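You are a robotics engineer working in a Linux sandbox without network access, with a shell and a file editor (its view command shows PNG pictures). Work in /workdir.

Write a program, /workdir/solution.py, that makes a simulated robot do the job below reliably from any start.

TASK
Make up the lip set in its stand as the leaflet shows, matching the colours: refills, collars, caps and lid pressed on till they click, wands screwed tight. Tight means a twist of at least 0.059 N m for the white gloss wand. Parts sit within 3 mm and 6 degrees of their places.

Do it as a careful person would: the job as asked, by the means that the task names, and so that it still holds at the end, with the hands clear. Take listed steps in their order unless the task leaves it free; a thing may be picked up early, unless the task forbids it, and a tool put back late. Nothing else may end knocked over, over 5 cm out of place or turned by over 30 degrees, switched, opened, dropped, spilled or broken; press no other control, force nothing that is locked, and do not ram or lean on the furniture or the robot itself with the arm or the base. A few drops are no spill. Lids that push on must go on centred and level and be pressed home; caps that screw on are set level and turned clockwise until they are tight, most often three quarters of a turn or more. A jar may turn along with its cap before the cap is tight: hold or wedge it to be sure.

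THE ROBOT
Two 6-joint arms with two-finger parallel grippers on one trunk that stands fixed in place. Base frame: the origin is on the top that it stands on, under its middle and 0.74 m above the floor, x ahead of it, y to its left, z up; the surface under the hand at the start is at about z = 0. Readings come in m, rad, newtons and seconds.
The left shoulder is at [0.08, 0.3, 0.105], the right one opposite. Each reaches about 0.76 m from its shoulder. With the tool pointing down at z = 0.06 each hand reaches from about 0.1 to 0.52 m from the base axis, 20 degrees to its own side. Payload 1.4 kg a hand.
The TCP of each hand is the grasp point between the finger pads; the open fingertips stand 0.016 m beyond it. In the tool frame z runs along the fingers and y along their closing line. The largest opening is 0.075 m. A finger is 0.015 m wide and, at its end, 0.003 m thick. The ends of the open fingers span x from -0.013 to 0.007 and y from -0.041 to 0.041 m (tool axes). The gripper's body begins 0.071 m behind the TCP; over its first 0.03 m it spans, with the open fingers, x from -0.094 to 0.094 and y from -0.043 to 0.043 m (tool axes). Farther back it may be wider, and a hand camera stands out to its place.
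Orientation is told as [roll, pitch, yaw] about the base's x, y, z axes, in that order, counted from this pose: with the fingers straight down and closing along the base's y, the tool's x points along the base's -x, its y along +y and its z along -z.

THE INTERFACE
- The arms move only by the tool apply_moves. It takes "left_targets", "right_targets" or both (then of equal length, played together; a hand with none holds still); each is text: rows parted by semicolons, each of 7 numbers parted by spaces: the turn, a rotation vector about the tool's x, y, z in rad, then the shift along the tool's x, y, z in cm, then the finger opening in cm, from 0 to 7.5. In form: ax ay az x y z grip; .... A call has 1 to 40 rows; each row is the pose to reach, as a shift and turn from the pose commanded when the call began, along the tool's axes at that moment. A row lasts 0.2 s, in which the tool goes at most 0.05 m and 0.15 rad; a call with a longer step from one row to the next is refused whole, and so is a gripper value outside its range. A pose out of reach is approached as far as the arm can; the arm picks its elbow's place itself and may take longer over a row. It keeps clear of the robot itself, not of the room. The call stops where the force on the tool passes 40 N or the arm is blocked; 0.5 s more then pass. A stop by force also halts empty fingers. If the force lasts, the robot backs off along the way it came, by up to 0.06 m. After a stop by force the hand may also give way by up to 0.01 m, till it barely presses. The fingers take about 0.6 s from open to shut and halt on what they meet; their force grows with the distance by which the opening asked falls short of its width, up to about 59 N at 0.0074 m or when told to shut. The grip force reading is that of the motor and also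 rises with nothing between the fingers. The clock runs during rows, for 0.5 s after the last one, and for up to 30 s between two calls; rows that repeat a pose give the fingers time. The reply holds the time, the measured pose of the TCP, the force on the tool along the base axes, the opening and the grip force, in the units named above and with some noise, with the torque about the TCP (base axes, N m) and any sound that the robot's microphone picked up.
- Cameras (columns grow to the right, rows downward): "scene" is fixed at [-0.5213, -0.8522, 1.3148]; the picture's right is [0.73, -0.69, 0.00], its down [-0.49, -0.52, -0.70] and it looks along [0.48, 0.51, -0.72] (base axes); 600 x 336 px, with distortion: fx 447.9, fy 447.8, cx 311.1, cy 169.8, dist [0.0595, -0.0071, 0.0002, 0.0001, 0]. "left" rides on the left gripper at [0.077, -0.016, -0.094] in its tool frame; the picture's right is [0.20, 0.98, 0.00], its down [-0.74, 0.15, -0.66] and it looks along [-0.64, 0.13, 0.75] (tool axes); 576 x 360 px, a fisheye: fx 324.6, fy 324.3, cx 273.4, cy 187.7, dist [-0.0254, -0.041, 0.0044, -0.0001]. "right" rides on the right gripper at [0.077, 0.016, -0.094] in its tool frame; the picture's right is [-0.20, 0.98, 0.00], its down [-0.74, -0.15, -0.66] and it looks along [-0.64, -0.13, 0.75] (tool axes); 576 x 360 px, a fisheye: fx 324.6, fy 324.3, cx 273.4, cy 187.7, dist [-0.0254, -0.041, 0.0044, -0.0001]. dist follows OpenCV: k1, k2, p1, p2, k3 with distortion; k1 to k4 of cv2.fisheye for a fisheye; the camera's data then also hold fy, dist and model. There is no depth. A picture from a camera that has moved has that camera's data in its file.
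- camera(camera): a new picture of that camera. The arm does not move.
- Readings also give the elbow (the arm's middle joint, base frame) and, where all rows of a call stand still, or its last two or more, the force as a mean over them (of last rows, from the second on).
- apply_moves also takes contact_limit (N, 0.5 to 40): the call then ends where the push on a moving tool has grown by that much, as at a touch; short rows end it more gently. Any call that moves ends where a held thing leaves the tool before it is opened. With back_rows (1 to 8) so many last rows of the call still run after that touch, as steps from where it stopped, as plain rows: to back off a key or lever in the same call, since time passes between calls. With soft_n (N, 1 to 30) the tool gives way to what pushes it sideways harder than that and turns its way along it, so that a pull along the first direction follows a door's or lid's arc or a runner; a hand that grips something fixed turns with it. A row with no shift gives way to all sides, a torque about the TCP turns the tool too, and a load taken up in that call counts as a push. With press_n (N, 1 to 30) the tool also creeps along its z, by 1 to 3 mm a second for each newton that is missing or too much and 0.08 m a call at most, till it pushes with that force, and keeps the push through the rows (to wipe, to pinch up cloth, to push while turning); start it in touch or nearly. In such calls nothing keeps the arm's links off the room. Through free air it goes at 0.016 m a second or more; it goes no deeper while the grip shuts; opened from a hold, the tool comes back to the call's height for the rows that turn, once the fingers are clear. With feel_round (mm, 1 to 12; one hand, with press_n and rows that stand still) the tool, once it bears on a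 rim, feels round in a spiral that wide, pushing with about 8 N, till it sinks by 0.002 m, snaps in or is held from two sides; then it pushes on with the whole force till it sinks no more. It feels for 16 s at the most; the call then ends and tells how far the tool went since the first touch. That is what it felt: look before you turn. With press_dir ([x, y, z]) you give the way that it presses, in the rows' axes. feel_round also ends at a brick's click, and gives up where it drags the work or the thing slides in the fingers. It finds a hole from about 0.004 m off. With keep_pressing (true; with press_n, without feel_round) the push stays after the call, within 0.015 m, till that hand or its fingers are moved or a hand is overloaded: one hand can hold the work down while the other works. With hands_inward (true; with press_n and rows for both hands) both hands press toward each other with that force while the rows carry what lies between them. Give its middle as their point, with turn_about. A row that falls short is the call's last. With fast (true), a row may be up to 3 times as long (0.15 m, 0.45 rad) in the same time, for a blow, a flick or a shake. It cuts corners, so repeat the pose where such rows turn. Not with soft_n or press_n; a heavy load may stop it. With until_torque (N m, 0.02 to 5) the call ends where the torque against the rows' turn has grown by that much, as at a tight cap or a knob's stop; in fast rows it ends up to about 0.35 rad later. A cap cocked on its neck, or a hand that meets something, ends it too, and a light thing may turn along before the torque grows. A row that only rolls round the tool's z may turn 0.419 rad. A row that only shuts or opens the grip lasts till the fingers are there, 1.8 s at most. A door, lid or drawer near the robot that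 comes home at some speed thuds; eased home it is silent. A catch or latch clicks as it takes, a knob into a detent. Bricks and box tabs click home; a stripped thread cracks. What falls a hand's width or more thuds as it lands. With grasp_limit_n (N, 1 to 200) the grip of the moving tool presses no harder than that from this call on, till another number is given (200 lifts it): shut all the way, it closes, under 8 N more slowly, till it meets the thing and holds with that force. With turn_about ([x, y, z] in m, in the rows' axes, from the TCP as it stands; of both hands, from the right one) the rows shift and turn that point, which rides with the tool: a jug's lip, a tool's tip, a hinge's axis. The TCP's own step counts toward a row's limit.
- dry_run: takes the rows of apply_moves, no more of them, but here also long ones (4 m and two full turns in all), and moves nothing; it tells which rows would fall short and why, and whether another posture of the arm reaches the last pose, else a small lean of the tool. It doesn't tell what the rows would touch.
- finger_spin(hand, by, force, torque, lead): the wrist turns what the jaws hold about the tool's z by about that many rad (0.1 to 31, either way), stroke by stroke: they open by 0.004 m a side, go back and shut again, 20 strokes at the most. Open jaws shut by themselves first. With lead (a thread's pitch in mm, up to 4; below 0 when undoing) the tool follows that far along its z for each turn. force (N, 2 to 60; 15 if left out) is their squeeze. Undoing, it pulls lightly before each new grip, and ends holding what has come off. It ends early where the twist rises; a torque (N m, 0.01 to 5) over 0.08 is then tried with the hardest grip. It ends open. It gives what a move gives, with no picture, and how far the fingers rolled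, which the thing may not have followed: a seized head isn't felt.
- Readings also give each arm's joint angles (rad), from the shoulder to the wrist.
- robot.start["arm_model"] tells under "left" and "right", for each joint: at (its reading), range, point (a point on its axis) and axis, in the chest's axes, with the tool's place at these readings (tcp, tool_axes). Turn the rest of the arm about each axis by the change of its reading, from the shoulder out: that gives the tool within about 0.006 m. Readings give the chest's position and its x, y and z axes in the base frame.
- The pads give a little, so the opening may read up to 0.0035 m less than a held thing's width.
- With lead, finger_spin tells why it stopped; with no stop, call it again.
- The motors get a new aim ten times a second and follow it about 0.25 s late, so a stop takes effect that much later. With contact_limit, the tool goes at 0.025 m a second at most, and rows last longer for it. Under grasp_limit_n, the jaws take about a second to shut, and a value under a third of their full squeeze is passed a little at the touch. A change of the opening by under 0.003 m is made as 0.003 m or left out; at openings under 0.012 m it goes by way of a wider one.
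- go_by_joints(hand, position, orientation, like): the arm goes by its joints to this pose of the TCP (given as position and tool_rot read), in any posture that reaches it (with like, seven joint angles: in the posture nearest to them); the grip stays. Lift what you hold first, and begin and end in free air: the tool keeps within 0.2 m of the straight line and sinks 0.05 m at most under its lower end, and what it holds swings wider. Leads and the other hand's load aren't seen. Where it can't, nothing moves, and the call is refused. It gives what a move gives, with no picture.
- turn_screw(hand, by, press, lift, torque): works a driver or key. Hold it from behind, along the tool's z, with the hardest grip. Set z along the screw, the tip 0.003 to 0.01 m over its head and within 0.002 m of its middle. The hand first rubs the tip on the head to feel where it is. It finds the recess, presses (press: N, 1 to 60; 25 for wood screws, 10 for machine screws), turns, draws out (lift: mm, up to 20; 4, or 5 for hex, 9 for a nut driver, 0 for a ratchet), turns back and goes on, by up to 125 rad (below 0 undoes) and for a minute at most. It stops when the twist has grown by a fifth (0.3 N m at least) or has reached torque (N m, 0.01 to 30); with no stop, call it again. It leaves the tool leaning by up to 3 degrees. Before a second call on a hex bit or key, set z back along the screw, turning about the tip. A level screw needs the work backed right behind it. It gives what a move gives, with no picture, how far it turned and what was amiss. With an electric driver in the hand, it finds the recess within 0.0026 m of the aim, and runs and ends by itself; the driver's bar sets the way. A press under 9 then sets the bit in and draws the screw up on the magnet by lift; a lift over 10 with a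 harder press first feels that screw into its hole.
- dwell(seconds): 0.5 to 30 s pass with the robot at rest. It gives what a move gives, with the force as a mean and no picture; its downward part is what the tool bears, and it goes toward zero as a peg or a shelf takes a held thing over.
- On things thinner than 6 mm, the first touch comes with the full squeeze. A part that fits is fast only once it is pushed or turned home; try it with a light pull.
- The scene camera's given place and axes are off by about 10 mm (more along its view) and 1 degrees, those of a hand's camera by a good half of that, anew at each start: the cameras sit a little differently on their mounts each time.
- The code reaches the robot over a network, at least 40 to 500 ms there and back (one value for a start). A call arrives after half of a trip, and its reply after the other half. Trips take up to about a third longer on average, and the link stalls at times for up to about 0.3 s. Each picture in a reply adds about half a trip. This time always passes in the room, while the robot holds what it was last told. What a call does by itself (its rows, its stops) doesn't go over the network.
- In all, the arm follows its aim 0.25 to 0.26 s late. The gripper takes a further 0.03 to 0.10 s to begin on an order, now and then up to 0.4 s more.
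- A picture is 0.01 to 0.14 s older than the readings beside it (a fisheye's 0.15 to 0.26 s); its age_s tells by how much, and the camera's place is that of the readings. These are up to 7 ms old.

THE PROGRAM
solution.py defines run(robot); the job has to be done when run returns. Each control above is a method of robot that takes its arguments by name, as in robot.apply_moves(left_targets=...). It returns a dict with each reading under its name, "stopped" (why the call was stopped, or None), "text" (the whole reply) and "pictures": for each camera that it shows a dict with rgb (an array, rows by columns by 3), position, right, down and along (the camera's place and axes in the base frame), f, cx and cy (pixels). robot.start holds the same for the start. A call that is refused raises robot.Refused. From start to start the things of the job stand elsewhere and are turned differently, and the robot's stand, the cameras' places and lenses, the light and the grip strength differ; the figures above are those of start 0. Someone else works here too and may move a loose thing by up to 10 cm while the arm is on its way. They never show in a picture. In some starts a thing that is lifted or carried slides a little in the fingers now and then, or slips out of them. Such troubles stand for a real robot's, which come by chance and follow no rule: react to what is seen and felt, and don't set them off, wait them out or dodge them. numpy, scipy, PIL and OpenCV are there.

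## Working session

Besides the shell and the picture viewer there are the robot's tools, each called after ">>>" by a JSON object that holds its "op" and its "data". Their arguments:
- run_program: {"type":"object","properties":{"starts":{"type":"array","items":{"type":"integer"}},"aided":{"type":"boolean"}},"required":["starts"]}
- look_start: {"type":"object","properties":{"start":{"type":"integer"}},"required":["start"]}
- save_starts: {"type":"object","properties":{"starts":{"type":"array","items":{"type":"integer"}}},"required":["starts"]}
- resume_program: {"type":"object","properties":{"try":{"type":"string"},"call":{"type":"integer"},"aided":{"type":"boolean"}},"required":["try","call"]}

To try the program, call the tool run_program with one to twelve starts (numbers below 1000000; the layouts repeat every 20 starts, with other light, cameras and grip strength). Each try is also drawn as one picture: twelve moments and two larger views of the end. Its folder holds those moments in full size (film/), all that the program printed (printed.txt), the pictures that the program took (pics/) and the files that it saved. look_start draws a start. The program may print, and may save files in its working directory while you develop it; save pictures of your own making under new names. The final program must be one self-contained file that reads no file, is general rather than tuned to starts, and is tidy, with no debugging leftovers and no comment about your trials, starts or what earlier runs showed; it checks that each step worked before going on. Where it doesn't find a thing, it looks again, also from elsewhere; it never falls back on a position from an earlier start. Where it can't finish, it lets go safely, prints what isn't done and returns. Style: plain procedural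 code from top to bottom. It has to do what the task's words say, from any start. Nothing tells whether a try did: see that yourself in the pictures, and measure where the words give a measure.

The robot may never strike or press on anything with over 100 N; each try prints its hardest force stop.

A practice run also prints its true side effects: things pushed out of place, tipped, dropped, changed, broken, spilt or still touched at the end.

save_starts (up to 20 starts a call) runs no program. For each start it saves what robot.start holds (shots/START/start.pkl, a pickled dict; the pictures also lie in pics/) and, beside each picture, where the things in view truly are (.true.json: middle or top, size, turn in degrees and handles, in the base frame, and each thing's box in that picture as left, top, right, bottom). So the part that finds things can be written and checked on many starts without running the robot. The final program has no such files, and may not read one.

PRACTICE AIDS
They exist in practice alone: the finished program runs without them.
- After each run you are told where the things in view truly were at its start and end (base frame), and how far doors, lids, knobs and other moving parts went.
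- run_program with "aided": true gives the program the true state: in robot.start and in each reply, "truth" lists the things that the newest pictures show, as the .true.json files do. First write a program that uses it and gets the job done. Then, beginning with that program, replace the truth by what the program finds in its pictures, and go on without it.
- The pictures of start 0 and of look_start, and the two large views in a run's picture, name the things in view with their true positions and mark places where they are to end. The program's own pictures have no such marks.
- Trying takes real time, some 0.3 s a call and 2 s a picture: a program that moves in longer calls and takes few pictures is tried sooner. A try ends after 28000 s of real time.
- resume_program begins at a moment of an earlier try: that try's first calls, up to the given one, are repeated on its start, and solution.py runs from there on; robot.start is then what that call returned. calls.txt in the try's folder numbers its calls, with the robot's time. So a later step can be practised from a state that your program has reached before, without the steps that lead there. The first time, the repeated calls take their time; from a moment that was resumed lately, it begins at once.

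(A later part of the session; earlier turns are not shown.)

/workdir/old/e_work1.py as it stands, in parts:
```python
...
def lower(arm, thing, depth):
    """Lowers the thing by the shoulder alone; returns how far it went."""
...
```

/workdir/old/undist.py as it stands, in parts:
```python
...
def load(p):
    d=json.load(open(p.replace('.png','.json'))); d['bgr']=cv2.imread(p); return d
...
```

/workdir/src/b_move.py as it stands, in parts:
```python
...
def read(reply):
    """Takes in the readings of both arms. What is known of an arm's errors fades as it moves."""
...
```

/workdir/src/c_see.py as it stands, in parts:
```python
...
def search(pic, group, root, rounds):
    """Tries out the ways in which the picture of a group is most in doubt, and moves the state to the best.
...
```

View /workdir/v/a.png

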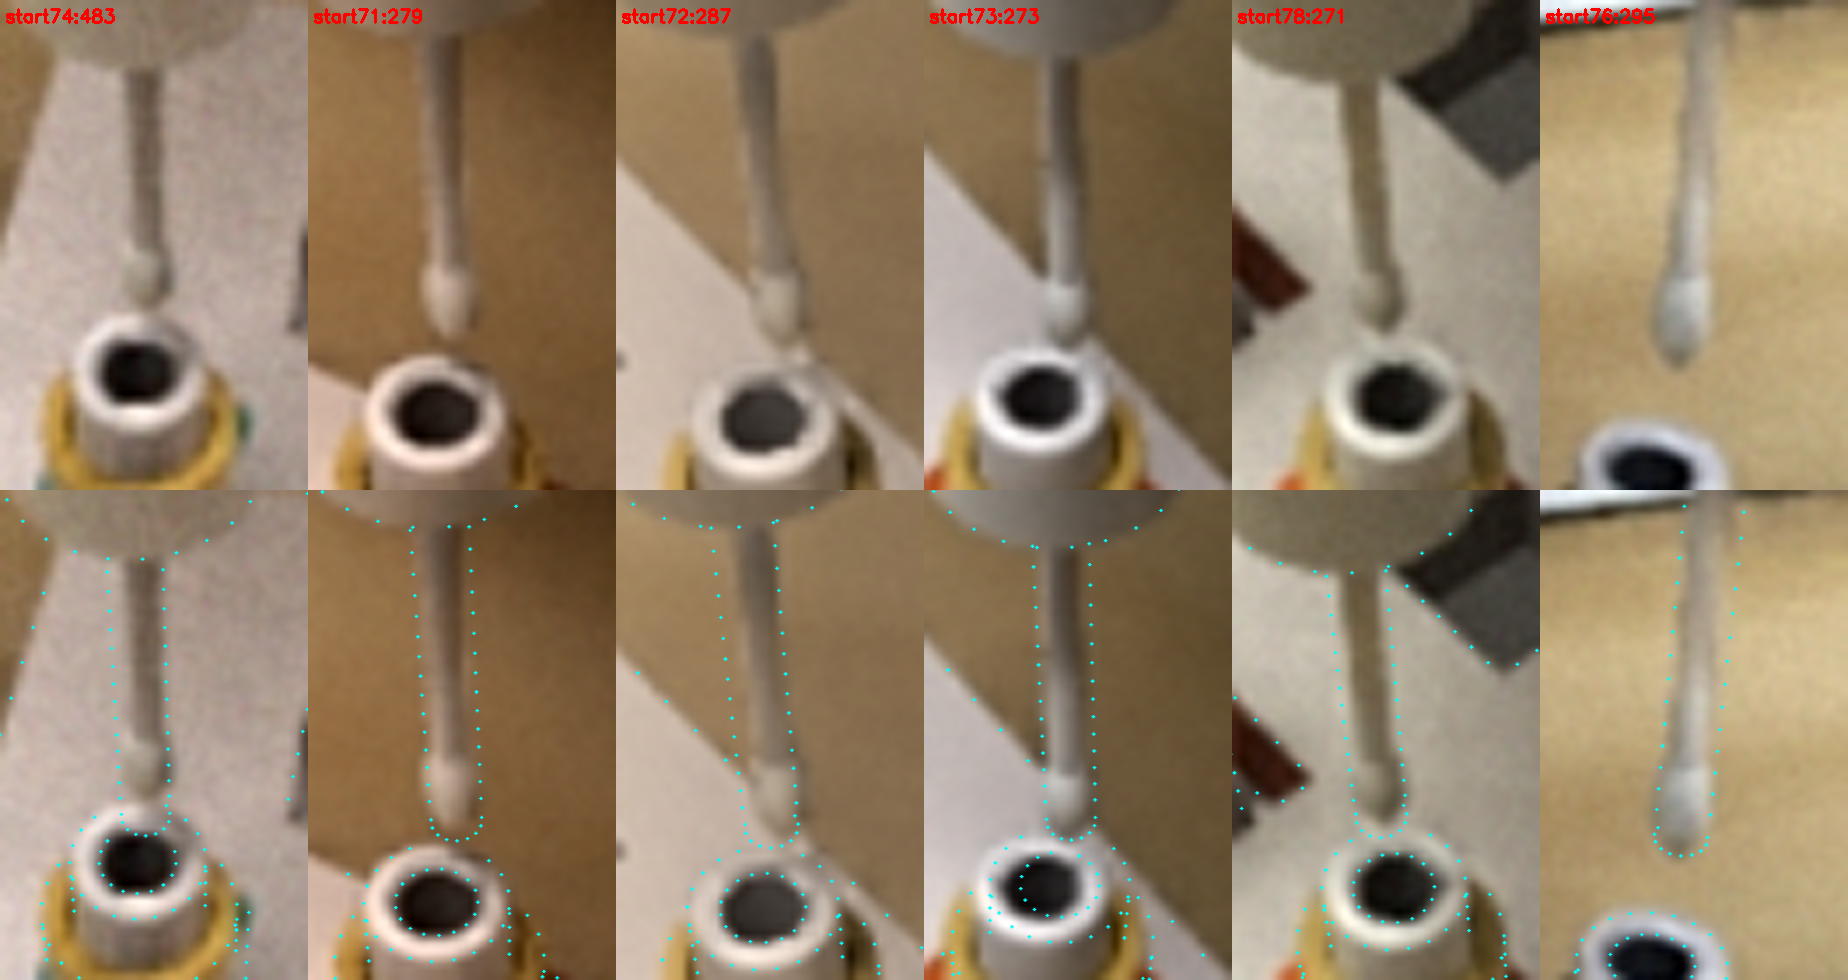

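```bash
cd /workdir && for s in 74 78; do n=$(grep -n "did not click" runs/031_start$s/log.txt | head -1 | cut -d: -f1); echo == $s; sed -n "$((n-48)),$((n+75))p" runs/031_start$s/log.txt | grep -v "  look " | cut -c1-200; done
```

```text
== 74
[886 1414s] pick h 28.50 miss [ 0.92 -2.16 -2.49  1.01  1.45 -0.48] sup 0.95
[888 1416s] pick h 3.00 miss [ 0.63 -0.17 -4.   -0.64  1.29  0.56] sup 0.91
[890 1420s] closed gap 22.00 force 26.00
[891 1422s] UPSET 43.68 2.59 -0.00
[891 1422s] SETBACK the gold cap cannot be fitted as it is held
[891 1422s] checkpoint 891
[902 1438s] put down [-1.5  -4.37  1.3   0.65  0.43  1.14]
[906 1442s] ==== gold cap red case left tilt 28.00 cost 3.04 spot None
[913 1460s] pick h 28.50 miss [ 3.01 -2.56 -5.45 -0.04 -1.14 -1.62] sup 0.83
[917 1465s] pick h 3.00 miss [-1.77 -3.44  0.29 -0.57 -0.44  0.05] sup 0.91
[920 1470s] closed gap 22.00 force 29.40
[921 1471s] checkpoint 921
[925 1480s] over [ -3.34 -17.55   1.93  -1.87  11.87  45.46] in hand [12.27 15.51  0.21 -3.14  0.56  2.7 ] sup 0.91 0.95
[936 1497s]   hover [  6.97 -87.13  12.25  -2.5    0.87   6.79] sup 0.82 0.40 ERR [0.35 1.52 1.34] tilt 5
[937 1501s]    slid [ 12.82 -75.89  12.11   1.84  -0.59  -6.65] [-1.2, 7.3, 0.9]
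[938 1503s]    righted [-2.11 -2.4  -4.14  5.84 -0.22 -8.39] [-0.4, 0.4, -0.1]
[939 1503s]    seen [ -0.61  34.22   3.65  -2.1    0.44 -11.77] 0.77 0.67 ERR [-1.53  1.2  -0.14] tilt 1
[939 1503s] ENTERED gold cap 0
[940 1504s]    sink F 0 short 0.77 off [ 2.3  10.24  2.41 -1.65  0.46] F [1.4, -9.7, 4.5] None 
[941 1505s]    sink F 3 short -0.25 off [-3.37  4.44 -0.99 -1.78  0.04] F [1.9, -9.3, 7.1] None 
[942 1507s]    sink F 3 short -2.40 off [ 0.05 -0.79  0.67 -0.16  0.17] F [-1.0, 1.3, 8.0] None 
[943 1508s]    sink F 3 short -2.23 off [-2.55 -0.73  1.17  0.12  0.21] F [0.1, -1.5, 8.0] None 
[944 1509s]    sink F 6 short -2.84 off [-2.6  -0.74 -0.89 -0.52 -0.53] F [0.7, -4.9, 12.5] None 
[945 1510s]    sink F 9 short -4.09 off [-4.42 -2.82 -0.07 -0.44 -0.18] F [0.3, -2.6, 15.0] None 
[946 1511s]    sink F 9 short -4.07 off [-4.5  -1.73 -2.04 -0.65 -0.73] F [0.5, -2.2, 16.3] None 
[947 1512s]    sink F 12 short -5.25 off [-4.44 -1.86 -2.11 -0.78 -1.22] F [0.4, 1.4, 17.2] None 
[948 1513s]    sink F 12 short -5.35 off [-4.58 -1.74 -2.09 -0.57 -0.55] F [-0.6, 1.8, 17.1] None 
[949 1514s]    sink F 15 short -6.54 off [-6.28  0.2  -3.06 -1.45 -1.18] F [0.9, -0.2, 20.4] None 
[950 1515s]    sink F 15 short -6.60 off [-4.51  0.06 -2.09 -1.33 -0.99] F [-0.2, 4.2, 19.3] None 
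[951 1516s]    sink F 18 short -9.21 off [-3.77 10.11 -3.16 -3.37 -0.24] F [-0.2, 3.1, 21.0] None 
[952 1516s]    sink F 18 short -9.42 off [-2.94  8.06 -2.78 -2.96 -0.1 ] F [-0.5, 1.9, 22.7] None 
[953 1518s]    sink F 21 short -11.62 off [-2.06 13.02 -5.12 -4.4  -0.8 ] F [-0.8, 1.2, 26.2] None 
[954 1518s]    sink F 21 short -12.88 off [-2.21 13.11 -4.12 -3.82  0.13] F [-0.4, 0.1, 25.8] None 
[955 1520s]    sink F 21 short -11.91 off [-3.96  7.98 -4.42 -3.75 -0.48] F [0.8, 1.7, 26.0] None 
[956 1522s]    eased -1.38 [0.1, 2.5, 3.8]
[956 1522s] SETBACK the gold cap did not click
[956 1522s] checkpoint 956
[967 1542s] put down [-0.6  -0.92 -1.81  0.07 -0.98 -0.72]
[971 1546s] ==== gold cap red case left tilt 32.00 cost 4.18 spot None
[976 1553s] pick h 28.50 miss [ 0.74  3.17  7.42  1.77 -2.26 -0.51] sup 0.80
[978 1555s] pick h 3.00 miss [ 1.49  1.66  3.09 -0.3  -0.22  0.58] sup 0.75
[983 1562s] closed gap 22.40 force 28.50
[984 1564s] checkpoint 984
[988 1572s] over [ 10.4  -21.78  -9.39  -0.36  10.46  43.45] in hand [13.68 22.85  0.51 -3.19  0.82  2.18] sup 0.95 0.87
[996 1584s]   hover [-11.66 -86.4   11.79  -0.87   0.08   4.09] sup 0.90 0.32 ERR [ 1.79 -1.09  0.64] tilt 7
[997 1588s]    slid [ -5.22 -75.23  12.62   2.26   0.05  -9.47] [-1.7, 7.4, 0.7]
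[998 1590s]    righted [  1.99  -5.13  -0.18   5.47   1.51 -10.18] [0.2, -2.8, 1.4]
[999 1590s]    seen [  9.28  -1.75   2.47   1.76   0.49 -13.25] 0.90 0.58 ERR [ 0.71 -0.57 -1.62] tilt 2
[999 1590s] ENTERED gold cap 0
[1000 1591s]    sink F 0 short -1.33 off [ 5.88 -4.86  1.72  0.21  0.73] F [-0.5, -7.8, 7.6] None 
[1001 1592s]    sink F 3 short -3.02 off [ 3.12 -1.69 -1.75 -0.44 -0.29] F [-0.1, -2.5, 8.1] None 
[1002 1593s]    sink F 3 short -3.24 off [ 1.48 -2.73 -0.87  0.13 -0.33] F [1.0, -4.8, 10.6] None 
[1003 1594s]    sink F 6 short -4.04 off [ 0.48 -2.64 -2.39 -0.01 -0.57] F [-0.6, -1.4, 10.7] None 
[1004 1595s]    sink F 9 short -5.06 off [-1.34 -4.65 -3.56  0.09 -0.98] F [1.3, -2.4, 16.3] None 
[1005 1596s]    sink F 9 short -5.58 off [-3.1  -6.64 -3.73  0.46 -1.02] F [-0.4, -1.4, 15.0] None 
[1006 1597s]    sink F 12 short -6.68 off [-4.89 -6.65 -4.81  0.22 -1.43] F [-0.2, -0.9, 18.1] None 
[1007 1598s]    sink F 12 short -6.76 off [-3.94 -7.85 -3.34  0.31 -1.33] F [0.0, 1.0, 18.1] None 
[1008 1599s]    sink F 15 short -7.93 off [-4.19 -4.74 -6.18 -0.88 -1.76] F [-1.3, 4.5, 20.2] None 
[1009 1600s]    sink F 15 short -8.07 off [-4.11 -2.96 -4.11 -0.92 -1.58] F [-1.7, 5.3, 18.4] None 
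[1010 1601s]    sink F 18 short -9.60 off [-3.66  2.23 -7.3  -2.62 -1.47] F [-2.1, 6.6, 21.4] None 
[1011 1602s]    sink F 18 short -11.09 off [-1.94  6.01 -6.06 -3.3  -1.33] F [-1.8, 0.8, 23.1] None 
[1012 1603s]    sink F 18 short -11.21 off [-2.87  4.1  -6.68 -2.74 -1.42] F [-0.7, 0.3, 24.1] None 
[1013 1604s]    sink F 21 short -15.91 off [-2.33 11.1  -7.8  -3.69 -1.31] F [-0.8, 0.7, 26.0] None 
[1014 1605s]    sink F 21 short -17.18 off [-2.37  8.91 -6.9  -3.58 -1.24] F [-1.0, 1.7, 25.9] None 
[1015 1606s]    sink F 21 short -17.29 off [-2.53  7.04 -7.98 -3.26 -1.11] F [-1.2, 0.0, 27.3] None 
[1016 1608s]    eased -2.66 [-0.1, 3.1, 4.5]
[1016 1608s] SETBACK the gold cap did not click
[1016 1608s] checkpoint 1016
[1019 1616s] SETBACK the gold cap is not where it was
[1019 1616s] checkpoint 1019
[1021 1620s] view left [0.25 0.14 0.19] known 5 unsure ['gold cap', 'white stand']
[1023 1623s] view left [0.29 0.19 0.19] known 5 unsure ['white stand']
[1025 1626s] view left [0.25 0.14 0.19] known 21 unsure ['white stand']
[1027 1630s] view left [0.29 0.19 0.19] known 20 unsure ['white stand', 'gold cap']
[1030 1639s] view right [ 0.23 -0.05  0.17] known 21 unsure ['gold cap']
[1033 1650s] view left [0.23 0.05 0.19] known 21 unsure []
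[1040 1660s] put down [ 0.39  3.25  0.42 -1.31  0.04 -0.41]
[1044 1664s] ==== gold cap red case right tilt 8.00 cost 1.28 spot None
[1049 1678s] pick h 28.50 miss [ 0.02  6.31  2.3   0.75 -1.29  2.43] sup 0.97
[1051 1680s] pick h 3.00 miss [ 0.78  1.33  2.86  0.43 -1.24 -0.08] sup 0.91
[1053 1683s] closed gap 22.20 force 25.50
[1054 1685s] checkpoint 1054
[1058 1692s] over [14.06 27.28  1.1   0.24  0.83 40.82] in hand [12.69 23.37 -0.21  0.03  0.34 -0.85] sup 0.82 0.58
[1064 1702s]   hover [-83.94 -43.79  -2.17   0.03  -1.11   6.63] sup 0.82 0.50 ERR [ 0.11  2.29 -1.85] tilt 7
[1065 1706s]    slid [-35.42  -7.18   0.57   0.34  -2.87  -2.99] [-1.0, -2.5, 1.6]
== 78
[917 1509s] pick h 3.00 miss [ 1.71  4.43 -0.93  0.55  0.56 -0.23] sup 0.87
[920 1514s] closed gap 22.20 force 26.70
[932 1533s] put down [-1.52 -2.11 -2.51  0.16 -0.37 -3.71]
[936 1537s] ==== gold cap red case right tilt 8.00 cost 0.06 spot None
[941 1552s] SETBACK the gold cap is not where it was
[941 1552s] checkpoint 941
[944 1558s] view right [ 0.23 -0.05  0.17] known 4 unsure ['gold cap', 'white stand']
[947 1569s] view left [0.23 0.05 0.17] known 21 unsure ['white stand', 'gold cap']
[950 1579s] view right [ 0.25 -0.14  0.17] known 21 unsure []
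[950 1579s] ==== gold cap red case right tilt 8.00 cost 0.06 spot None
[954 1585s] pick h 28.50 miss [ 1.56 -6.02  0.63 -2.    0.05  2.43] sup 0.84
[956 1587s] pick h 3.00 miss [ 1.3  -1.59  1.36  0.24  0.3   0.63] sup 0.77
[958 1590s] closed gap 22.20 force 26.50
[959 1592s] checkpoint 959
[963 1597s] over [ 7.02 39.31 -6.79 -2.12 -0.28 42.77] in hand [ 7.14 30.5  -0.12 -0.53  0.38  0.73] sup 0.65 0.80
[966 1601s]   hover [  1.53 -83.85  -3.4   -0.43  -0.2    6.51] sup 0.52 0.82 ERR [0.03 0.24 1.07] tilt 6
[967 1605s]    slid [  1.05 -59.64  -6.41   1.88   0.05  -5.69] [-3.1, -2.8, 1.1]
[968 1608s]    righted [  3.02  11.16  -2.9    0.21   0.37 -11.3 ] [-0.6, 0.2, -1.8]
[969 1608s]    seen [  2.35  55.53  -3.43  -2.23  -0.63 -12.16] 0.70 0.56 ERR [-0.32  0.42 -0.55] tilt 1
[969 1608s] ENTERED gold cap 0
[970 1609s]    sink F 0 short 0.65 off [-0.38 -1.02 -2.05 -1.96 -0.36] F [4.4, 2.6, 4.1] None 
[971 1610s]    sink F 3 short -1.54 off [ 2.09  3.05  2.26 -2.89  0.43] F [-2.8, -1.8, 8.3] None 
[972 1611s]    sink F 3 short -1.73 off [-0.1   3.05 -0.13 -2.9   0.29] F [-2.3, -1.6, 8.6] None 
[973 1612s]    sink F 6 short -2.34 off [ 2.08  4.03  2.25 -3.19  0.73] F [-0.3, -1.3, 13.9] None 
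[974 1613s]    sink F 9 short -2.91 off [ 0.04  5.07 -0.17 -3.23  0.32] F [0.2, -0.9, 14.4] None 
[975 1614s]    sink F 12 short -3.72 off [ 1.6  -0.99  2.4  -1.63  1.02] F [0.0, -0.9, 17.1] None 
[976 1615s]    sink F 15 short -4.81 off [ 1.71 -0.97  0.4  -1.41  0.08] F [-1.1, -0.3, 20.2] None 
[977 1616s]    sink F 15 short -4.82 off [ 1.61 -1.01  0.41 -1.37  0.41] F [-0.7, 0.2, 21.4] None 
[978 1617s]    sink F 18 short -7.63 off [ 2.38  8.12  2.18 -3.04  0.7 ] F [-1.6, -1.3, 22.3] None 
[979 1618s]    sink F 18 short -7.76 off [ 2.12  6.08  2.24 -2.9   1.02] F [1.2, 0.3, 24.7] None 
[980 1619s]    sink F 21 short -10.40 off [ 2.68 12.16  2.09 -3.5   0.71] F [0.7, 0.0, 28.2] None 
[981 1620s]    sink F 21 short -10.42 off [ 2.41 10.07  0.15 -3.24  0.56] F [1.0, 0.7, 27.5] None 
[982 1622s]    eased -1.96 [-0.6, -2.1, 5.0]
[982 1622s] SETBACK the gold cap did not click
[982 1622s] checkpoint 982
[993 1638s] put down [-0.82 -4.67 -0.11  1.01 -0.2  -0.5 ]
[997 1642s] ==== gold cap red case left tilt 20.00 cost 1.03 spot None
[1004 1659s] pick h 28.50 miss [ 0.31 -4.5  -6.87  0.43  1.85 -2.08] sup 0.92
[1007 1662s] pick h 3.00 miss [ 1.   -2.07 -1.48 -0.04  0.5   1.31] sup 0.87
[1009 1666s] closed gap 21.80 force 26.00
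[1010 1667s] checkpoint 1010
[1014 1673s] over [ 7.28 14.9   2.62 -3.78  2.24 39.72] in hand [ 6.8  -3.08 -0.05 -0.39  0.33  0.56] sup 0.95 0.78
[1025 1690s]   hover [ -7.21 -79.65  -0.05  -1.    -0.41   3.85] sup 0.86 0.78 ERR [-1.35  1.77  0.41] tilt 4
[1026 1694s]    slid [ -6.57 -71.42   2.42   2.66  -0.56  -7.04] [-1.8, 2.7, 2.1]
[1027 1696s]    righted [ -2.24   7.3   -0.18   0.33  -0.88 -11.76] [-2.2, 3.4, -2.8]
[1028 1696s]    seen [ -0.93  -0.58   2.21  -0.09   0.24 -11.24] 0.95 0.53 ERR [-0.06  0.35  0.41] tilt 1
[1028 1696s] ENTERED gold cap 0
[1029 1697s]    sink F 0 short 0.47 off [-0.72 -5.47 -2.14  0.77 -0.17] F [5.3, -6.7, 5.0] None 
[1030 1698s]    sink F 3 short -0.81 off [-0.63 -7.45  0.78  0.66  0.69] F [3.4, -5.4, 10.9] None 
[1031 1699s]    sink F 3 short -1.33 off [-0.61 -7.37 -2.25  0.57 -0.49] F [1.8, -0.6, 9.4] None 
[1032 1700s]    sink F 6 short -2.03 off [-0.71 -5.4  -0.21  0.33  0.22] F [0.3, -0.3, 12.8] None 
[1033 1701s]    sink F 9 short -2.46 off [-0.79 -3.36 -2.19  0.05 -0.4 ] F [-0.3, -0.8, 15.3] None 
[1034 1702s]    sink F 12 short -3.12 off [-0.63 -7.31 -0.31 -0.01  0.36] F [1.4, -2.9, 19.1] None 
[1035 1703s]    sink F 15 short -3.96 off [-0.72 -5.22 -4.29 -0.35 -0.71] F [-0.7, 0.3, 20.8] None 
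[1036 1704s]    sink F 18 short -6.28 off [-1.02  1.74 -0.17 -1.77  0.15] F [0.5, -1.1, 24.0] None 
[1037 1705s]    sink F 18 short -6.50 off [-0.99  1.77 -1.19 -1.84 -0.66] F [-0.4, 1.8, 25.1] None 
[1038 1706s]    sink F 21 short -9.51 off [-1.12  3.91 -2.19 -2.77 -0.13] F [-0.9, 1.3, 26.5] None 
[1039 1707s]    sink F 21 short -10.42 off [ 0.85  3.02 -1.59 -2.73 -0.53] F [-0.3, -1.1, 27.6] None 
[1040 1709s]    eased -0.63 [-6.4, 9.5, -2.2]
[1040 1709s] SETBACK the gold cap did not click
[1040 1709s] checkpoint 1040
[1047 1722s] put down [ 1.43 -2.53 -1.57  0.19  0.22  1.72]
[1051 1726s] ==== gold cap red case left tilt 20.00 cost 1.16 spot None
[1056 1734s] pick h 28.50 miss [-1.68  9.33 -1.79  0.16  0.36  1.17] sup 0.92
[1058 1736s] pick h 3.00 miss [-2.29  0.33 -1.89  0.28  0.49 -0.92] sup 0.83
[1060 1739s] closed gap 22.20 force 26.10
[1061 1741s] checkpoint 1061
[1065 1749s] over [-0.26 -0.2   4.2  -1.94  2.35 44.46] in hand [ 0.02 -1.73  0.12 -0.68  0.09  0.53] sup 0.90 0.83
[1076 1765s]   hover [ -2.68 -74.04   5.78  -1.4   -0.69   1.76] sup 0.79 0.80 ERR [-1.69  0.54  0.34] tilt 4
[1077 1769s]    slid [ -4.45 -73.92   6.94   2.87  -0.76  -5.85] [-2.2, 2.9, 1.0]
[1078 1771s]    righted [ -1.8    7.89   1.37   0.13  -0.91 -10.71] [-0.6, 1.3, -0.8]
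[1079 1771s]    seen [ -0.88  -0.57   2.99  -0.19   0.31 -10.33] 0.86 0.58 ERR [-0.04  0.35  0.32] tilt 0
[1079 1771s] ENTERED gold cap 0
[1080 1772s]    sink F 0 short 1.60 off [-0.51 -9.49 -0.3   0.85 -0.53] F [5.1, -7.2, 5.6] None 
[1081 1773s]    sink F 3 short -0.51 off [ 0.24 -5.41  0.11  0.42  0.16] F [-0.6, 0.3, 6.5] None 
[1082 1774s]    sink F 3 short -0.61 off [-1.58 -7.45 -0.61  0.66  0.09] F [2.2, -4.1, 9.9] None 
[1083 1775s]    sink F 6 short -1.94 off [ 1.11 -3.31 -1.58 -0.08 -0.52] F [3.4, -3.7, 14.7] None SNAP
[1084 1777s]    eased -0.09 [-1.8, 3.6, 0.1]
[1087 1780s] left cap [ -1.62   1.58 853.43  -0.02  -0.02  -0.44] 0.86 ERR [ 0.03 -0.02 -0.79] tilt 0
[1087 1780s] checkpoint 1087
[1088 1782s] ==== gold cap pink case right tilt 8.00 cost 0.06 spot None
[1096 1802s] pick h 28.50 miss [-2.54 -0.9   1.8   0.47  0.29  1.12] sup 0.87
[1099 1805s] pick h 3.00 miss [-3.28  3.37  1.56  1.05  0.36  1.2 ] sup 0.86
[1101 1808s] closed gap 22.20 force 26.60
[1102 1810s] UPSET 82.01 2.24 0.26
```

```bash
cd /workdir && cat > t36.py <<'E'
import pickle,sys,numpy as np
run,a,b=sys.argv[1],int(sys.argv[2]),int(sys.argv[3]); keys=sys.argv[4:]
st,C=pickle.load(open(f'runs/{run}/calls.pkl','rb'))
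for i in range(a,b+1):
    n,k,r=C[i-1]; t=r.get('truth'); t=t['things'] if isinstance(t,dict) else t
    s=' | '.join('%s c%s z%s t%d y%d'%(x['name'][:14],np.round(np.array(x['centre'][:2])*1e3).astype(int),np.round(np.array(x['foot_top_z'])*1e3).astype(int),x['tilt'],x['yaw']) for x in t or [] if any(q in x['name'] for q in keys))
    snd=[l for l in r['text'].split('\n') if 'sound' in l.lower() or 'snap' in l or 'click' in l]
    print(i,n[:6],s,snd)
E
python t36.py 031_start78 1025 1047 cap 'red lip' | cut -c1-260; python t36.py 031_start78 1076 1087 cap 'red lip' | cut -c1-260
```

```text
1025 apply_ red lipstick c c[320 -93] z[14 56] t0 y-14 | red lipstick r c[320 -93] z[44 92] t0 y66 | gold lipstick  c[317 296] z[ 5 58] t0 y92 | gold lipstick  c[219 116] z[ 0 53] t0 y37 | gold lipstick  c[319 -92] z[ 59 114] t4 y52 []
1026 apply_ red lipstick c c[321 -94] z[14 58] t4 y-14 | red lipstick r c[322 -96] z[44 93] t3 y66 | gold lipstick  c[317 296] z[ 5 58] t0 y92 | gold lipstick  c[219 116] z[ 0 53] t0 y37 | gold lipstick  c[321 -94] z[ 49 104] t4 y52 []
1027 apply_ red lipstick c c[321 -94] z[14 56] t0 y-14 | red lipstick r c[321 -94] z[44 92] t0 y66 | gold lipstick  c[317 296] z[ 5 58] t0 y92 | gold lipstick  c[219 116] z[ 0 53] t0 y37 | gold lipstick  c[321 -94] z[44 98] t1 y52 []
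1028 camera red lipstick c c[321 -94] z[14 56] t0 y-14 | red lipstick r c[321 -94] z[44 92] t0 y66 | gold lipstick  c[317 296] z[ 5 58] t0 y92 | gold lipstick  c[219 116] z[ 0 53] t0 y37 | gold lipstick  c[321 -94] z[44 98] t1 y52 []
1029 apply_ red lipstick c c[321 -94] z[14 56] t1 y-14 | red lipstick r c[321 -94] z[44 92] t1 y66 | gold lipstick  c[317 296] z[ 5 58] t0 y92 | gold lipstick  c[219 116] z[ 0 53] t0 y37 | gold lipstick  c[321 -94] z[44 97] t1 y52 []
1030 apply_ red lipstick c c[321 -94] z[14 56] t0 y-14 | red lipstick r c[321 -94] z[44 92] t0 y66 | gold lipstick  c[317 296] z[ 5 58] t0 y92 | gold lipstick  c[219 116] z[ 0 53] t0 y37 | gold lipstick  c[321 -94] z[44 97] t0 y52 []
1031 apply_ red lipstick c c[321 -94] z[14 56] t0 y-14 | red lipstick r c[321 -94] z[44 92] t0 y66 | gold lipstick  c[317 296] z[ 5 58] t0 y92 | gold lipstick  c[219 116] z[ 0 53] t0 y37 | gold lipstick  c[321 -94] z[44 97] t0 y52 []
1032 apply_ red lipstick c c[321 -94] z[14 56] t0 y-14 | red lipstick r c[321 -94] z[44 92] t0 y66 | gold lipstick  c[317 296] z[ 5 58] t0 y92 | gold lipstick  c[219 116] z[ 0 53] t0 y37 | gold lipstick  c[321 -94] z[44 97] t0 y52 []
1033 apply_ red lipstick c c[321 -94] z[14 56] t0 y-14 | red lipstick r c[321 -94] z[44 92] t0 y66 | gold lipstick  c[317 296] z[ 5 58] t0 y92 | gold lipstick  c[219 116] z[ 0 53] t0 y37 | gold lipstick  c[321 -94] z[44 97] t0 y52 []
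1034 apply_ red lipstick c c[321 -94] z[14 56] t0 y-14 | red lipstick r c[321 -94] z[44 92] t0 y66 | gold lipstick  c[317 296] z[ 5 58] t0 y92 | gold lipstick  c[219 116] z[ 0 53] t0 y37 | gold lipstick  c[321 -94] z[44 97] t0 y52 []
1035 apply_ red lipstick c c[321 -94] z[14 56] t0 y-14 | red lipstick r c[321 -94] z[44 92] t0 y66 | gold lipstick  c[317 296] z[ 5 58] t0 y92 | gold lipstick  c[219 116] z[ 0 53] t0 y37 | gold lipstick  c[321 -94] z[44 97] t0 y52 []
1036 apply_ red lipstick c c[321 -94] z[14 56] t0 y-14 | red lipstick r c[321 -94] z[44 92] t0 y66 | gold lipstick  c[317 296] z[ 5 58] t0 y92 | gold lipstick  c[219 116] z[ 0 53] t0 y37 | gold lipstick  c[321 -94] z[44 97] t0 y52 []
1037 apply_ red lipstick c c[321 -94] z[14 56] t0 y-14 | red lipstick r c[321 -94] z[44 92] t0 y66 | gold lipstick  c[317 296] z[ 5 58] t0 y92 | gold lipstick  c[219 116] z[ 0 53] t0 y37 | gold lipstick  c[321 -94] z[44 97] t0 y52 []
1038 apply_ red lipstick c c[321 -94] z[14 56] t0 y-14 | red lipstick r c[321 -94] z[44 92] t0 y66 | gold lipstick  c[317 296] z[ 5 58] t0 y92 | gold lipstick  c[219 116] z[ 0 53] t0 y37 | gold lipstick  c[321 -94] z[44 97] t0 y52 []
1039 apply_ red lipstick c c[321 -94] z[14 56] t0 y-14 | red lipstick r c[321 -94] z[44 92] t0 y66 | gold lipstick  c[317 296] z[ 5 58] t0 y92 | gold lipstick  c[219 116] z[ 0 53] t0 y37 | gold lipstick  c[321 -94] z[44 97] t0 y52 []
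1040 apply_ red lipstick c c[321 -94] z[14 56] t0 y-14 | red lipstick r c[321 -94] z[44 92] t0 y66 | gold lipstick  c[317 296] z[ 5 58] t0 y92 | gold lipstick  c[219 116] z[ 0 53] t0 y37 | gold lipstick  c[321 -94] z[44 97] t0 y52 []
1041 apply_ red lipstick c c[320 -93] z[14 56] t0 y-14 | red lipstick r c[320 -93] z[44 92] t0 y66 | gold lipstick  c[317 296] z[ 5 58] t0 y92 | gold lipstick  c[219 116] z[ 0 53] t0 y37 | gold lipstick  c[324 -95] z[127 181] t2 y53 []
1042 apply_ red lipstick c c[320 -93] z[14 56] t0 y-14 | red lipstick r c[320 -93] z[44 92] t0 y66 | gold lipstick  c[317 296] z[ 5 58] t0 y92 | gold lipstick  c[219 116] z[ 0 53] t0 y37 | gold lipstick  c[425 192] z[127 180] t1 y92 []
1043 camera red lipstick c c[320 -93] z[14 56] t0 y-14 | red lipstick r c[320 -93] z[44 92] t0 y66 | gold lipstick  c[317 296] z[ 5 58] t0 y92 | gold lipstick  c[219 116] z[ 0 53] t0 y37 | gold lipstick  c[425 192] z[127 180] t1 y92 []
1044 apply_ red lipstick c c[320 -93] z[14 56] t0 y-14 | red lipstick r c[320 -93] z[44 92] t0 y66 | gold lipstick  c[317 296] z[ 5 58] t0 y92 | gold lipstick  c[219 116] z[ 0 53] t0 y37 | gold lipstick  c[461 179] z[14 68] t2 y92 []
1045 camera red lipstick c c[320 -93] z[14 56] t0 y-14 | red lipstick r c[320 -93] z[44 92] t0 y66 | gold lipstick  c[317 296] z[ 5 58] t0 y92 | gold lipstick  c[219 116] z[ 0 53] t0 y37 | gold lipstick  c[461 179] z[14 68] t2 y92 []
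1046 apply_ red lipstick c c[320 -93] z[14 56] t0 y-14 | red lipstick r c[320 -93] z[44 92] t0 y66 | gold lipstick  c[317 296] z[ 5 58] t0 y92 | gold lipstick  c[219 116] z[ 0 53] t0 y37 | gold lipstick  c[463 178] z[ 5 59] t1 y92 []
1047 apply_ red lipstick c c[320 -93] z[14 56] t0 y-14 | red lipstick r c[320 -93] z[44 92] t0 y66 | gold lipstick  c[317 296] z[ 5 58] t0 y92 | gold lipstick  c[219 116] z[ 0 53] t0 y37 | gold lipstick  c[463 178] z[ 5 58] t1 y92 []
1076 apply_ red lipstick c c[320 -93] z[14 56] t0 y-14 | red lipstick r c[320 -93] z[44 92] t0 y66 | gold lipstick  c[319 -91] z[ 57 112] t4 y36 | gold lipstick  c[219 116] z[ 0 53] t0 y37 | gold lipstick  c[463 178] z[ 5 58] t0 y92 []
1077 apply_ red lipstick c c[321 -94] z[14 58] t4 y-14 | red lipstick r c[322 -96] z[44 94] t4 y66 | gold lipstick  c[321 -94] z[ 50 105] t4 y36 | gold lipstick  c[219 116] z[ 0 53] t0 y37 | gold lipstick  c[463 178] z[ 5 58] t0 y92 []
1078 apply_ red lipstick c c[321 -94] z[14 56] t0 y-14 | red lipstick r c[321 -94] z[44 92] t0 y66 | gold lipstick  c[321 -94] z[46 99] t0 y36 | gold lipstick  c[219 116] z[ 0 53] t0 y37 | gold lipstick  c[463 178] z[ 5 58] t0 y92 []
1079 camera red lipstick c c[321 -94] z[14 56] t0 y-14 | red lipstick r c[321 -94] z[44 92] t0 y66 | gold lipstick  c[321 -94] z[46 99] t0 y36 | gold lipstick  c[219 116] z[ 0 53] t0 y37 | gold lipstick  c[463 178] z[ 5 58] t0 y92 []
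1080 apply_ red lipstick c c[321 -94] z[14 56] t0 y-14 | red lipstick r c[321 -94] z[44 92] t0 y66 | gold lipstick  c[321 -94] z[45 98] t0 y36 | gold lipstick  c[219 116] z[ 0 53] t0 y37 | gold lipstick  c[463 178] z[ 5 58] t0 y92 []
1081 apply_ red lipstick c c[321 -94] z[14 56] t0 y-14 | red lipstick r c[321 -94] z[44 92] t0 y66 | gold lipstick  c[321 -94] z[45 98] t0 y36 | gold lipstick  c[219 116] z[ 0 53] t0 y37 | gold lipstick  c[463 178] z[ 5 58] t0 y92 []
1082 apply_ red lipstick c c[321 -94] z[14 56] t0 y-14 | red lipstick r c[321 -94] z[44 92] t0 y66 | gold lipstick  c[321 -94] z[45 98] t0 y36 | gold lipstick  c[219 116] z[ 0 53] t0 y37 | gold lipstick  c[463 178] z[ 5 58] t0 y92 []
1083 apply_ red lipstick c c[321 -94] z[14 56] t0 y-14 | red lipstick r c[321 -94] z[44 92] t0 y66 | gold lipstick  c[321 -94] z[44 97] t0 y36 | gold lipstick  c[219 116] z[ 0 53] t0 y37 | gold lipstick  c[463 178] z[ 5 58] t0 y92 ['heard: snap']
1084 apply_ red lipstick c c[321 -94] z[14 56] t0 y-14 | red lipstick r c[321 -94] z[44 92] t0 y66 | gold lipstick  c[321 -94] z[44 97] t0 y36 | gold lipstick  c[219 116] z[ 0 53] t0 y37 | gold lipstick  c[463 178] z[ 5 58] t0 y92 []
1085 apply_ red lipstick c c[321 -94] z[14 56] t0 y-14 | red lipstick r c[321 -94] z[44 92] t0 y66 | gold lipstick  c[321 -94] z[44 97] t0 y36 | gold lipstick  c[219 116] z[ 0 53] t0 y37 | gold lipstick  c[463 178] z[ 5 58] t0 y92 []
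1086 apply_ red lipstick c c[321 -94] z[14 56] t0 y-14 | red lipstick r c[321 -94] z[44 92] t0 y66 | gold lipstick  c[321 -94] z[44 97] t0 y36 | gold lipstick  c[219 116] z[ 0 53] t0 y37 | gold lipstick  c[463 178] z[ 5 58] t0 y92 []
1087 camera red lipstick c c[321 -94] z[14 56] t0 y-14 | red lipstick r c[321 -94] z[44 92] t0 y66 | gold lipstick  c[321 -94] z[44 97] t0 y36 | gold lipstick  c[219 116] z[ 0 53] t0 y37 | gold lipstick  c[463 178] z[ 5 58] t0 y92 []
```

```bash
cd /workdir && cat > t37.py <<'E'
import re,glob,sys,pickle,numpy as np
kind=sys.argv[1]; rows=[]
for d in sorted(sum([glob.glob('runs/%s_*'%k) for k in sys.argv[2:]],[])):
    try: L=open(d+'/log.txt').read().split('\n'); st,C=pickle.load(open(d+'/calls.pkl','rb'))
    except: continue
    on=False
    for i,l in enumerate(L):
        if ' slid ' in l: slid=l
        if ' righted ' in l: right=l
        if ' seen ' in l: seen=l
        if 'ENTERED' in l and kind in l:
            n=int(re.search(r'^\[(\d+)',l).group(1)); out='?'
            for m in L[i+1:]:
                if 'SNAP' in m: out='snap at '+re.search(r'F (\d+)',m).group(1); k=int(re.search(r'^\[(\d+)',m).group(1)); break
                if 'eased' in m: out='NONE'; break
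            def z(n):
                t=C[n-1][2].get('truth'); t=t['things'] if isinstance(t,dict) else t
                T=[x for x in t or [] if x['name'].split()[-1]==kind]
                H=[x for x in t or [] if x['name'].split()[-1]=={'cap':'case','lid':'pot','collar':'tube','refill':'case'}[kind]]
                P=[(x,h) for x in T for h in H if np.hypot(*(np.array(x['centre'][:2])-h['centre'][:2]))<.007]
                return ' '.join('%d/t%d,%d'%(x['foot_top_z'][0]*1e3,x['tilt'],h['tilt']) for x,h in P)
            f=lambda s: re.search(r'\[\d+ \d+s\].*?\[(.*?)\]',s).group(1).split()[-1]
            early=['snap' in C[j][2]['text'] for j in (n-3,n-2)] if len(C)>=n else ''
            print(d[5:],n,'slid',f(slid),'right',f(right),'seen',f(seen),out,early,'|',z(n-2) if len(C)>=n else '','|',z(n-1) if len(C)>=n else '')
E
python t37.py cap 026 027 029 030 031 | cut -c1-200
```

```text
026_start1 854 slid -3.59 right -10.28 seen -10.2 snap at 6 [False, False] | 53/t4,5 | 46/t1,2
026_start1 915 slid -2.66 right -6.75 seen -6.31 snap at 6 [False, False] | 44/t0,0 54/t4,5 | 44/t0,0 50/t1,5
026_start1 958 slid -5.88 right -11.26 seen -11.31 snap at 9 [False, False] | 44/t0,0 44/t0,0 50/t3,5 | 44/t0,0 44/t0,0 45/t1,1
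026_start15 969 slid -5.49 right -8.38 seen -7.97 snap at 6 [False, False] | 52/t4,5 | 49/t1,3
026_start15 1005 slid -10.48 right -11.48 seen -11.08 snap at 6 [False, False] | 44/t0,0 46/t3,3 | 44/t0,0 45/t1,1
026_start15 1044 slid -8.99 right -11.05 seen -10.45 snap at 9 [False, False] | 44/t0,0 44/t0,0 47/t3,4 | 44/t0,0 44/t0,0 45/t1,1
026_start19 814 slid -3.98 right -9.35 seen -9.12 snap at 6 [False, False] | 52/t4,5 | 47/t1,2
026_start19 846 slid -3.84 right -9.75 seen -10.41 snap at 3 [False, False] | 44/t0,0 51/t5,4 | 44/t0,0 46/t1,1
026_start2 791 slid -5.34 right -11.76 seen -11.09 snap at 9 [False, False] | 52/t4,5 | 46/t1,0
026_start2 823 slid -7.2 right -11.42 seen -11.26 snap at 6 [False, False] | 44/t0,0 49/t3,5 | 44/t0,0 45/t2,1
026_start2 857 slid -5.15 right -10.92 seen -10.59 snap at 9 [False, False] | 44/t0,0 44/t0,0 51/t4,4 | 44/t0,0 44/t0,0 46/t2,1
026_start5 840 slid -2.98 right -8.58 seen -8.34 snap at 6 [False, False] | 53/t4,5 | 48/t1,0
026_start5 875 slid -6.37 right -10.51 seen -9.97 snap at 9 [False, False] | 44/t0,0 49/t6,2 | 44/t0,0 45/t1,0
026_start5 912 slid -9.01 right -10.95 seen -11.06 snap at 6 [False, False] | 44/t0,0 44/t0,0 47/t2,5 | 44/t0,0 44/t0,0 45/t2,1
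026_start6 897 slid -8.99 right -11.65 seen -11.35 snap at 6 [False, False] | 48/t3,4 | 45/t1,1
026_start6 949 slid -5.13 right -11.98 seen -11.88 snap at 6 [False, False] | 44/t0,0 52/t3,5 | 44/t0,0 46/t1,1
026_start6 980 slid -5.99 right -10.83 seen -10.11 snap at 6 [False, False] | 44/t0,0 44/t0,0 50/t3,5 | 44/t0,0 44/t0,0 45/t2,1
026_start7 824 slid -7.39 right -10.64 seen -10.49 snap at 9 [False, False] | 48/t4,4 | 45/t1,0
026_start7 862 slid -6.97 right -10.42 seen -10.62 snap at 3 [False, False] | 44/t0,0 48/t5,3 | 44/t0,0 45/t1,0
026_start7 891 slid -4.02 right -10.54 seen -10.72 snap at 9 [False, False] | 44/t0,0 44/t0,0 51/t3,5 | 44/t0,0 44/t0,0 45/t1,0
026_start9 831 slid -5.94 right -11.44 seen -10.82 snap at 9 [False, False] | 51/t3,5 | 45/t2,0
026_start9 869 slid -10.18 right -11.63 seen -10.58 snap at 12 [False, False] | 44/t0,0 46/t3,3 | 44/t0,0 45/t1,1
026_start9 906 slid -6.76 right -11.62 seen -11.23 snap at 9 [False, False] | 44/t0,0 44/t0,0 50/t3,5 | 44/t0,0 44/t0,0 45/t1,0
027_start43 881 slid -4.96 right -10.48 seen -10.33 snap at 6 [False, False] | 51/t6,3 | 45/t3,0
027_start43 911 slid -5.63 right -10.58 seen -10.86 snap at 9 [False, False] | 44/t0,0 50/t3,3 | 44/t0,0 45/t1,1
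027_start43 944 slid -4.98 right -11.16 seen -10.62 snap at 6 [False, False] | 44/t0,0 44/t0,0 51/t4,4 | 44/t0,0 44/t0,0 45/t1,1
027_start44 844 slid -4.01 right -10.3 seen -9.92 snap at 9 [False, False] | 52/t4,5 | 46/t1,2
027_start44 872 slid -7.66 right -11.1 seen -10.49 snap at 6 [False, False] | 44/t0,0 49/t3,4 | 44/t0,0 45/t1,0
027_start44 906 slid -3.23 right -9.64 seen -9.33 snap at 6 [False, False] | 44/t0,0 44/t0,0 53/t3,5 | 44/t0,0 44/t0,0 47/t2,0
027_start48 837 slid -8.56 right -10.14 seen -9.91 snap at 3 [False, False] | 46/t6,2 | 45/t2,0
027_start48 872 slid -5.54 right -9.78 seen -9.94 snap at 6 [False, False] | 44/t0,0 49/t3,4 | 44/t0,0 45/t1,0
027_start48 906 slid -5.38 right -10.64 seen -10.94 snap at 6 [False, False] | 44/t0,0 44/t0,0 50/t3,3 | 44/t0,0 44/t0,0 45/t1,0
027_start50 854 slid -4.11 right -9.38 seen -9.12 snap at 9 [False, False] | 52/t4,5 | 47/t1,2
027_start50 885 slid -2.38 right -7.81 seen -7.55 snap at 6 [False, False] | 44/t0,0 53/t4,5 | 44/t0,0 49/t1,4
027_start50 912 slid -2.7 right -7.46 seen -7.16 snap at 6 [False, False] | 44/t0,0 44/t0,0 52/t3,5 | 44/t0,0 44/t0,0 48/t1,3
027_start51 840 slid -4.98 right -11.11 seen -10.66 snap at 6 [False, False] | 52/t4,5 | 45/t2,1
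027_start51 872 slid -6.58 right -11.27 seen -11.28 snap at 6 [False, False] | 44/t0,0 49/t7,2 | 44/t0,0 45/t3,0
027_start51 902 slid -5.63 right -8.76 seen -8.29 snap at 6 [False, False] | 44/t0,0 44/t0,0 48/t4,4 | 44/t0,0 44/t0,0 45/t0,0
027_start52 856 slid -7.26 right -11.09 seen -10.33 snap at 9 [False, False] | 49/t5,3 | 45/t1,1
027_start52 887 slid -8.14 right -11.06 seen -10.69 snap at 6 [False, False] | 44/t0,0 47/t6,1 | 44/t0,0 45/t2,0
027_start52 921 slid -7.08 right -10.51 seen -10.6 snap at 9 [False, False] | 44/t0,0 44/t0,0 48/t3,4 | 44/t0,0 44/t0,0 45/t1,0
027_start53 790 slid -5.07 right -9.62 seen -9.47 snap at 6 [False, False] | 49/t5,4 | 45/t1,0
027_start53 819 slid -4.76 right -9.47 seen -9.46 snap at 6 [False, False] | 44/t0,0 52/t4,5 | 44/t0,0 47/t1,4
027_start53 846 slid -4.18 right -9.66 seen -9.62 snap at 6 [False, False] | 44/t0,0 44/t0,0 52/t3,5 | 44/t0,0 44/t0,0 46/t1,3
027_start54 946 slid -5.93 right -10.33 seen -10.19 snap at 6 [False, False] | 49/t5,3 | 45/t1,1
027_start54 989 slid -4.07 right -9.3 seen -9.32 snap at 3 [False, False] | 44/t0,0 52/t2,5 | 44/t0,0 47/t1,1
027_start54 1027 slid -3.31 right -10.25 seen -10.41 snap at 6 [False, False] | 44/t0,0 44/t0,0 53/t3,5 | 44/t0,0 44/t0,0 46/t2,3
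027_start56 880 slid -3.8 right -9.11 seen -9.29 snap at 6 [False, False] | 52/t4,5 | 47/t1,2
027_start56 909 slid -5.26 right -10.12 seen -9.51 snap at 6 [False, False] | 44/t0,0 50/t5,3 | 44/t0,0 45/t1,0
027_start56 938 slid -3.71 right -8.7 seen -8.2 snap at 6 [False, False] | 44/t0,0 44/t0,0 52/t4,5 | 44/t0,0 44/t0,0 48/t1,2
027_start57 872 slid -6.48 right -9.15 seen -8.35 snap at 9 [False, False] | 50/t3,5 | 48/t1,2
027_start57 905 slid -5.24 right -11.2 seen -10.68 snap at 9 [False, False] | 44/t0,0 52/t4,5 | 44/t0,0 46/t1,0
027_start57 940 slid -4.9 right -11.83 seen -11.82 snap at 9 [False, False] | 44/t0,0 44/t0,0 52/t6,3 | 44/t0,0 44/t0,0 45/t2,1
027_start58 984 slid -6.59 right -10.59 seen -10.1 snap at 9 [False, False] | 49/t4,4 | 45/t1,1
027_start58 1018 slid -7.79 right -11.3 seen -9.48 snap at 6 [False, False] | 44/t0,0 49/t4,4 | 44/t0,0 46/t1,2
027_start58 1048 slid -5.73 right -11.15 seen -10.59 snap at 6 [False, False] | 44/t0,0 44/t0,0 50/t5,4 | 44/t0,0 44/t0,0 45/t1,0
027_start59 960 slid -5.34 right -10.39 seen -10.42 snap at 6 [False, False] | 50/t7,2 | 45/t3,0
027_start59 995 slid -6.27 right -10.7 seen -10.47 snap at 6 [False, False] | 44/t0,0 50/t3,5 | 44/t0,0 45/t1,1
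027_start59 1025 slid -5.35 right -10.6 seen -10.16 snap at 9 [False, False] | 44/t0,0 44/t0,0 51/t4,5 | 44/t0,0 44/t0,0 45/t1,0
031_start70 901 slid -3.85 right -9.99 seen -9.85 snap at 6 [False, False] | 51/t4,5 | 46/t1,0
031_start70 928 slid -3.96 right -9.36 seen -9.28 snap at 6 [False, False] | 44/t0,0 52/t4,5 | 44/t0,0 47/t1,5
031_start70 958 slid -4.42 right -10.56 seen -10.43 snap at 6 [False, False] | 44/t0,0 44/t0,0 51/t3,5 | 44/t0,0 44/t0,0 46/t1,3
031_start71 826 slid -4.93 right -10.57 seen -10.26 snap at 9 [False, False] | 51/t4,5 | 46/t1,1
031_start71 857 slid -6.32 right -10.61 seen -10.42 snap at 6 [False, False] | 44/t0,0 49/t4,4 | 44/t0,0 45/t1,1
031_start71 886 slid -4.69 right -10.21 seen -9.85 snap at 6 [False, False] | 44/t0,0 44/t0,0 50/t5,3 | 44/t0,0 44/t0,0 45/t1,0
031_start72 906 slid -7.82 right -10.47 seen -10.15 snap at 6 [False, False] | 47/t5,3 | 45/t1,0
031_start72 938 slid -4.89 right -11.36 seen -10.28 snap at 9 [False, False] | 44/t0,0 51/t4,5 | 44/t0,0 45/t2,0
031_start72 971 slid -8.41 right -11.28 seen -10.81 snap at 9 [False, False] | 44/t0,0 44/t0,0 48/t4,4 | 44/t0,0 44/t0,0 45/t0,0
031_start73 898 slid -1.43 right -5.93 seen -5.5 snap at 9 [False, False] | 54/t4,5 | 50/t1,2
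031_start73 929 slid -3.6 right -9.02 seen -8.85 snap at 6 [False, False] | 44/t0,0 51/t5,3 | 44/t0,0 46/t1,0
031_start73 962 slid -5.41 right -10.57 seen -10.35 snap at 6 [False, False] | 44/t0,0 44/t0,0 50/t3,5 | 44/t0,0 44/t0,0 45/t1,0
031_start74 939 slid -6.65 right -8.39 seen -11.77 NONE [False, False] | 47/t5,3 | 44/t1,0
031_start74 999 slid -9.47 right -10.18 seen -13.25 NONE [False, False] | 45/t6,1 | 44/t2,0
031_start74 1067 slid -2.99 right -9.57 seen -10.12 snap at 0 [False, False] | 54/t4,1 | 48/t3,2
031_start74 1099 slid -5.03 right -7.97 seen -9.19 snap at 3 [False, False] | 44/t0,0 48/t1,5 | 44/t0,0 45/t2,1
031_start74 1141 slid -3.24 right -8.23 seen -9.06 snap at 3 [False, False] | 44/t0,0 44/t0,0 50/t2,5 | 44/t0,0 44/t0,0 45/t5,4
031_start76 899 slid -6.23 right -10.8 seen -10.89 snap at 6 [False, False] | 50/t3,5 | 45/t1,0
031_start76 931 slid -6.27 right -10.74 seen -10.5 snap at 9 [False, False] | 44/t0,0 50/t3,5 | 44/t0,0 46/t1,1
031_start76 965 slid -3.97 right -9.07 seen -9.06 snap at 6 [False, False] | 44/t0,0 44/t0,0 53/t4,5 | 44/t0,0 44/t0,0 48/t1,3
031_start78 969 slid -5.69 right -11.3 seen -12.16 NONE [False, False] | 49/t5,3 | 44/t1,0
031_start78 1028 slid -7.04 right -11.76 seen -11.24 NONE [False, False] | 49/t4,4 | 44/t1,0
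031_start78 1079 slid -5.85 right -10.71 seen -10.33 snap at 6 [False, False] | 50/t4,4 | 46/t0,0
031_start78 1124 slid -4.11 right -11.61 seen -11.12 snap at 9 [False, False] | 44/t0,0 52/t4,4 | 44/t0,0 45/t1,0
031_start78 1181 slid -4.58 right -9.8 seen -9.42 snap at 9 [False, False] | 44/t0,0 44/t0,0 51/t4,5 | 44/t0,0 44/t0,0 46/t1,0
```

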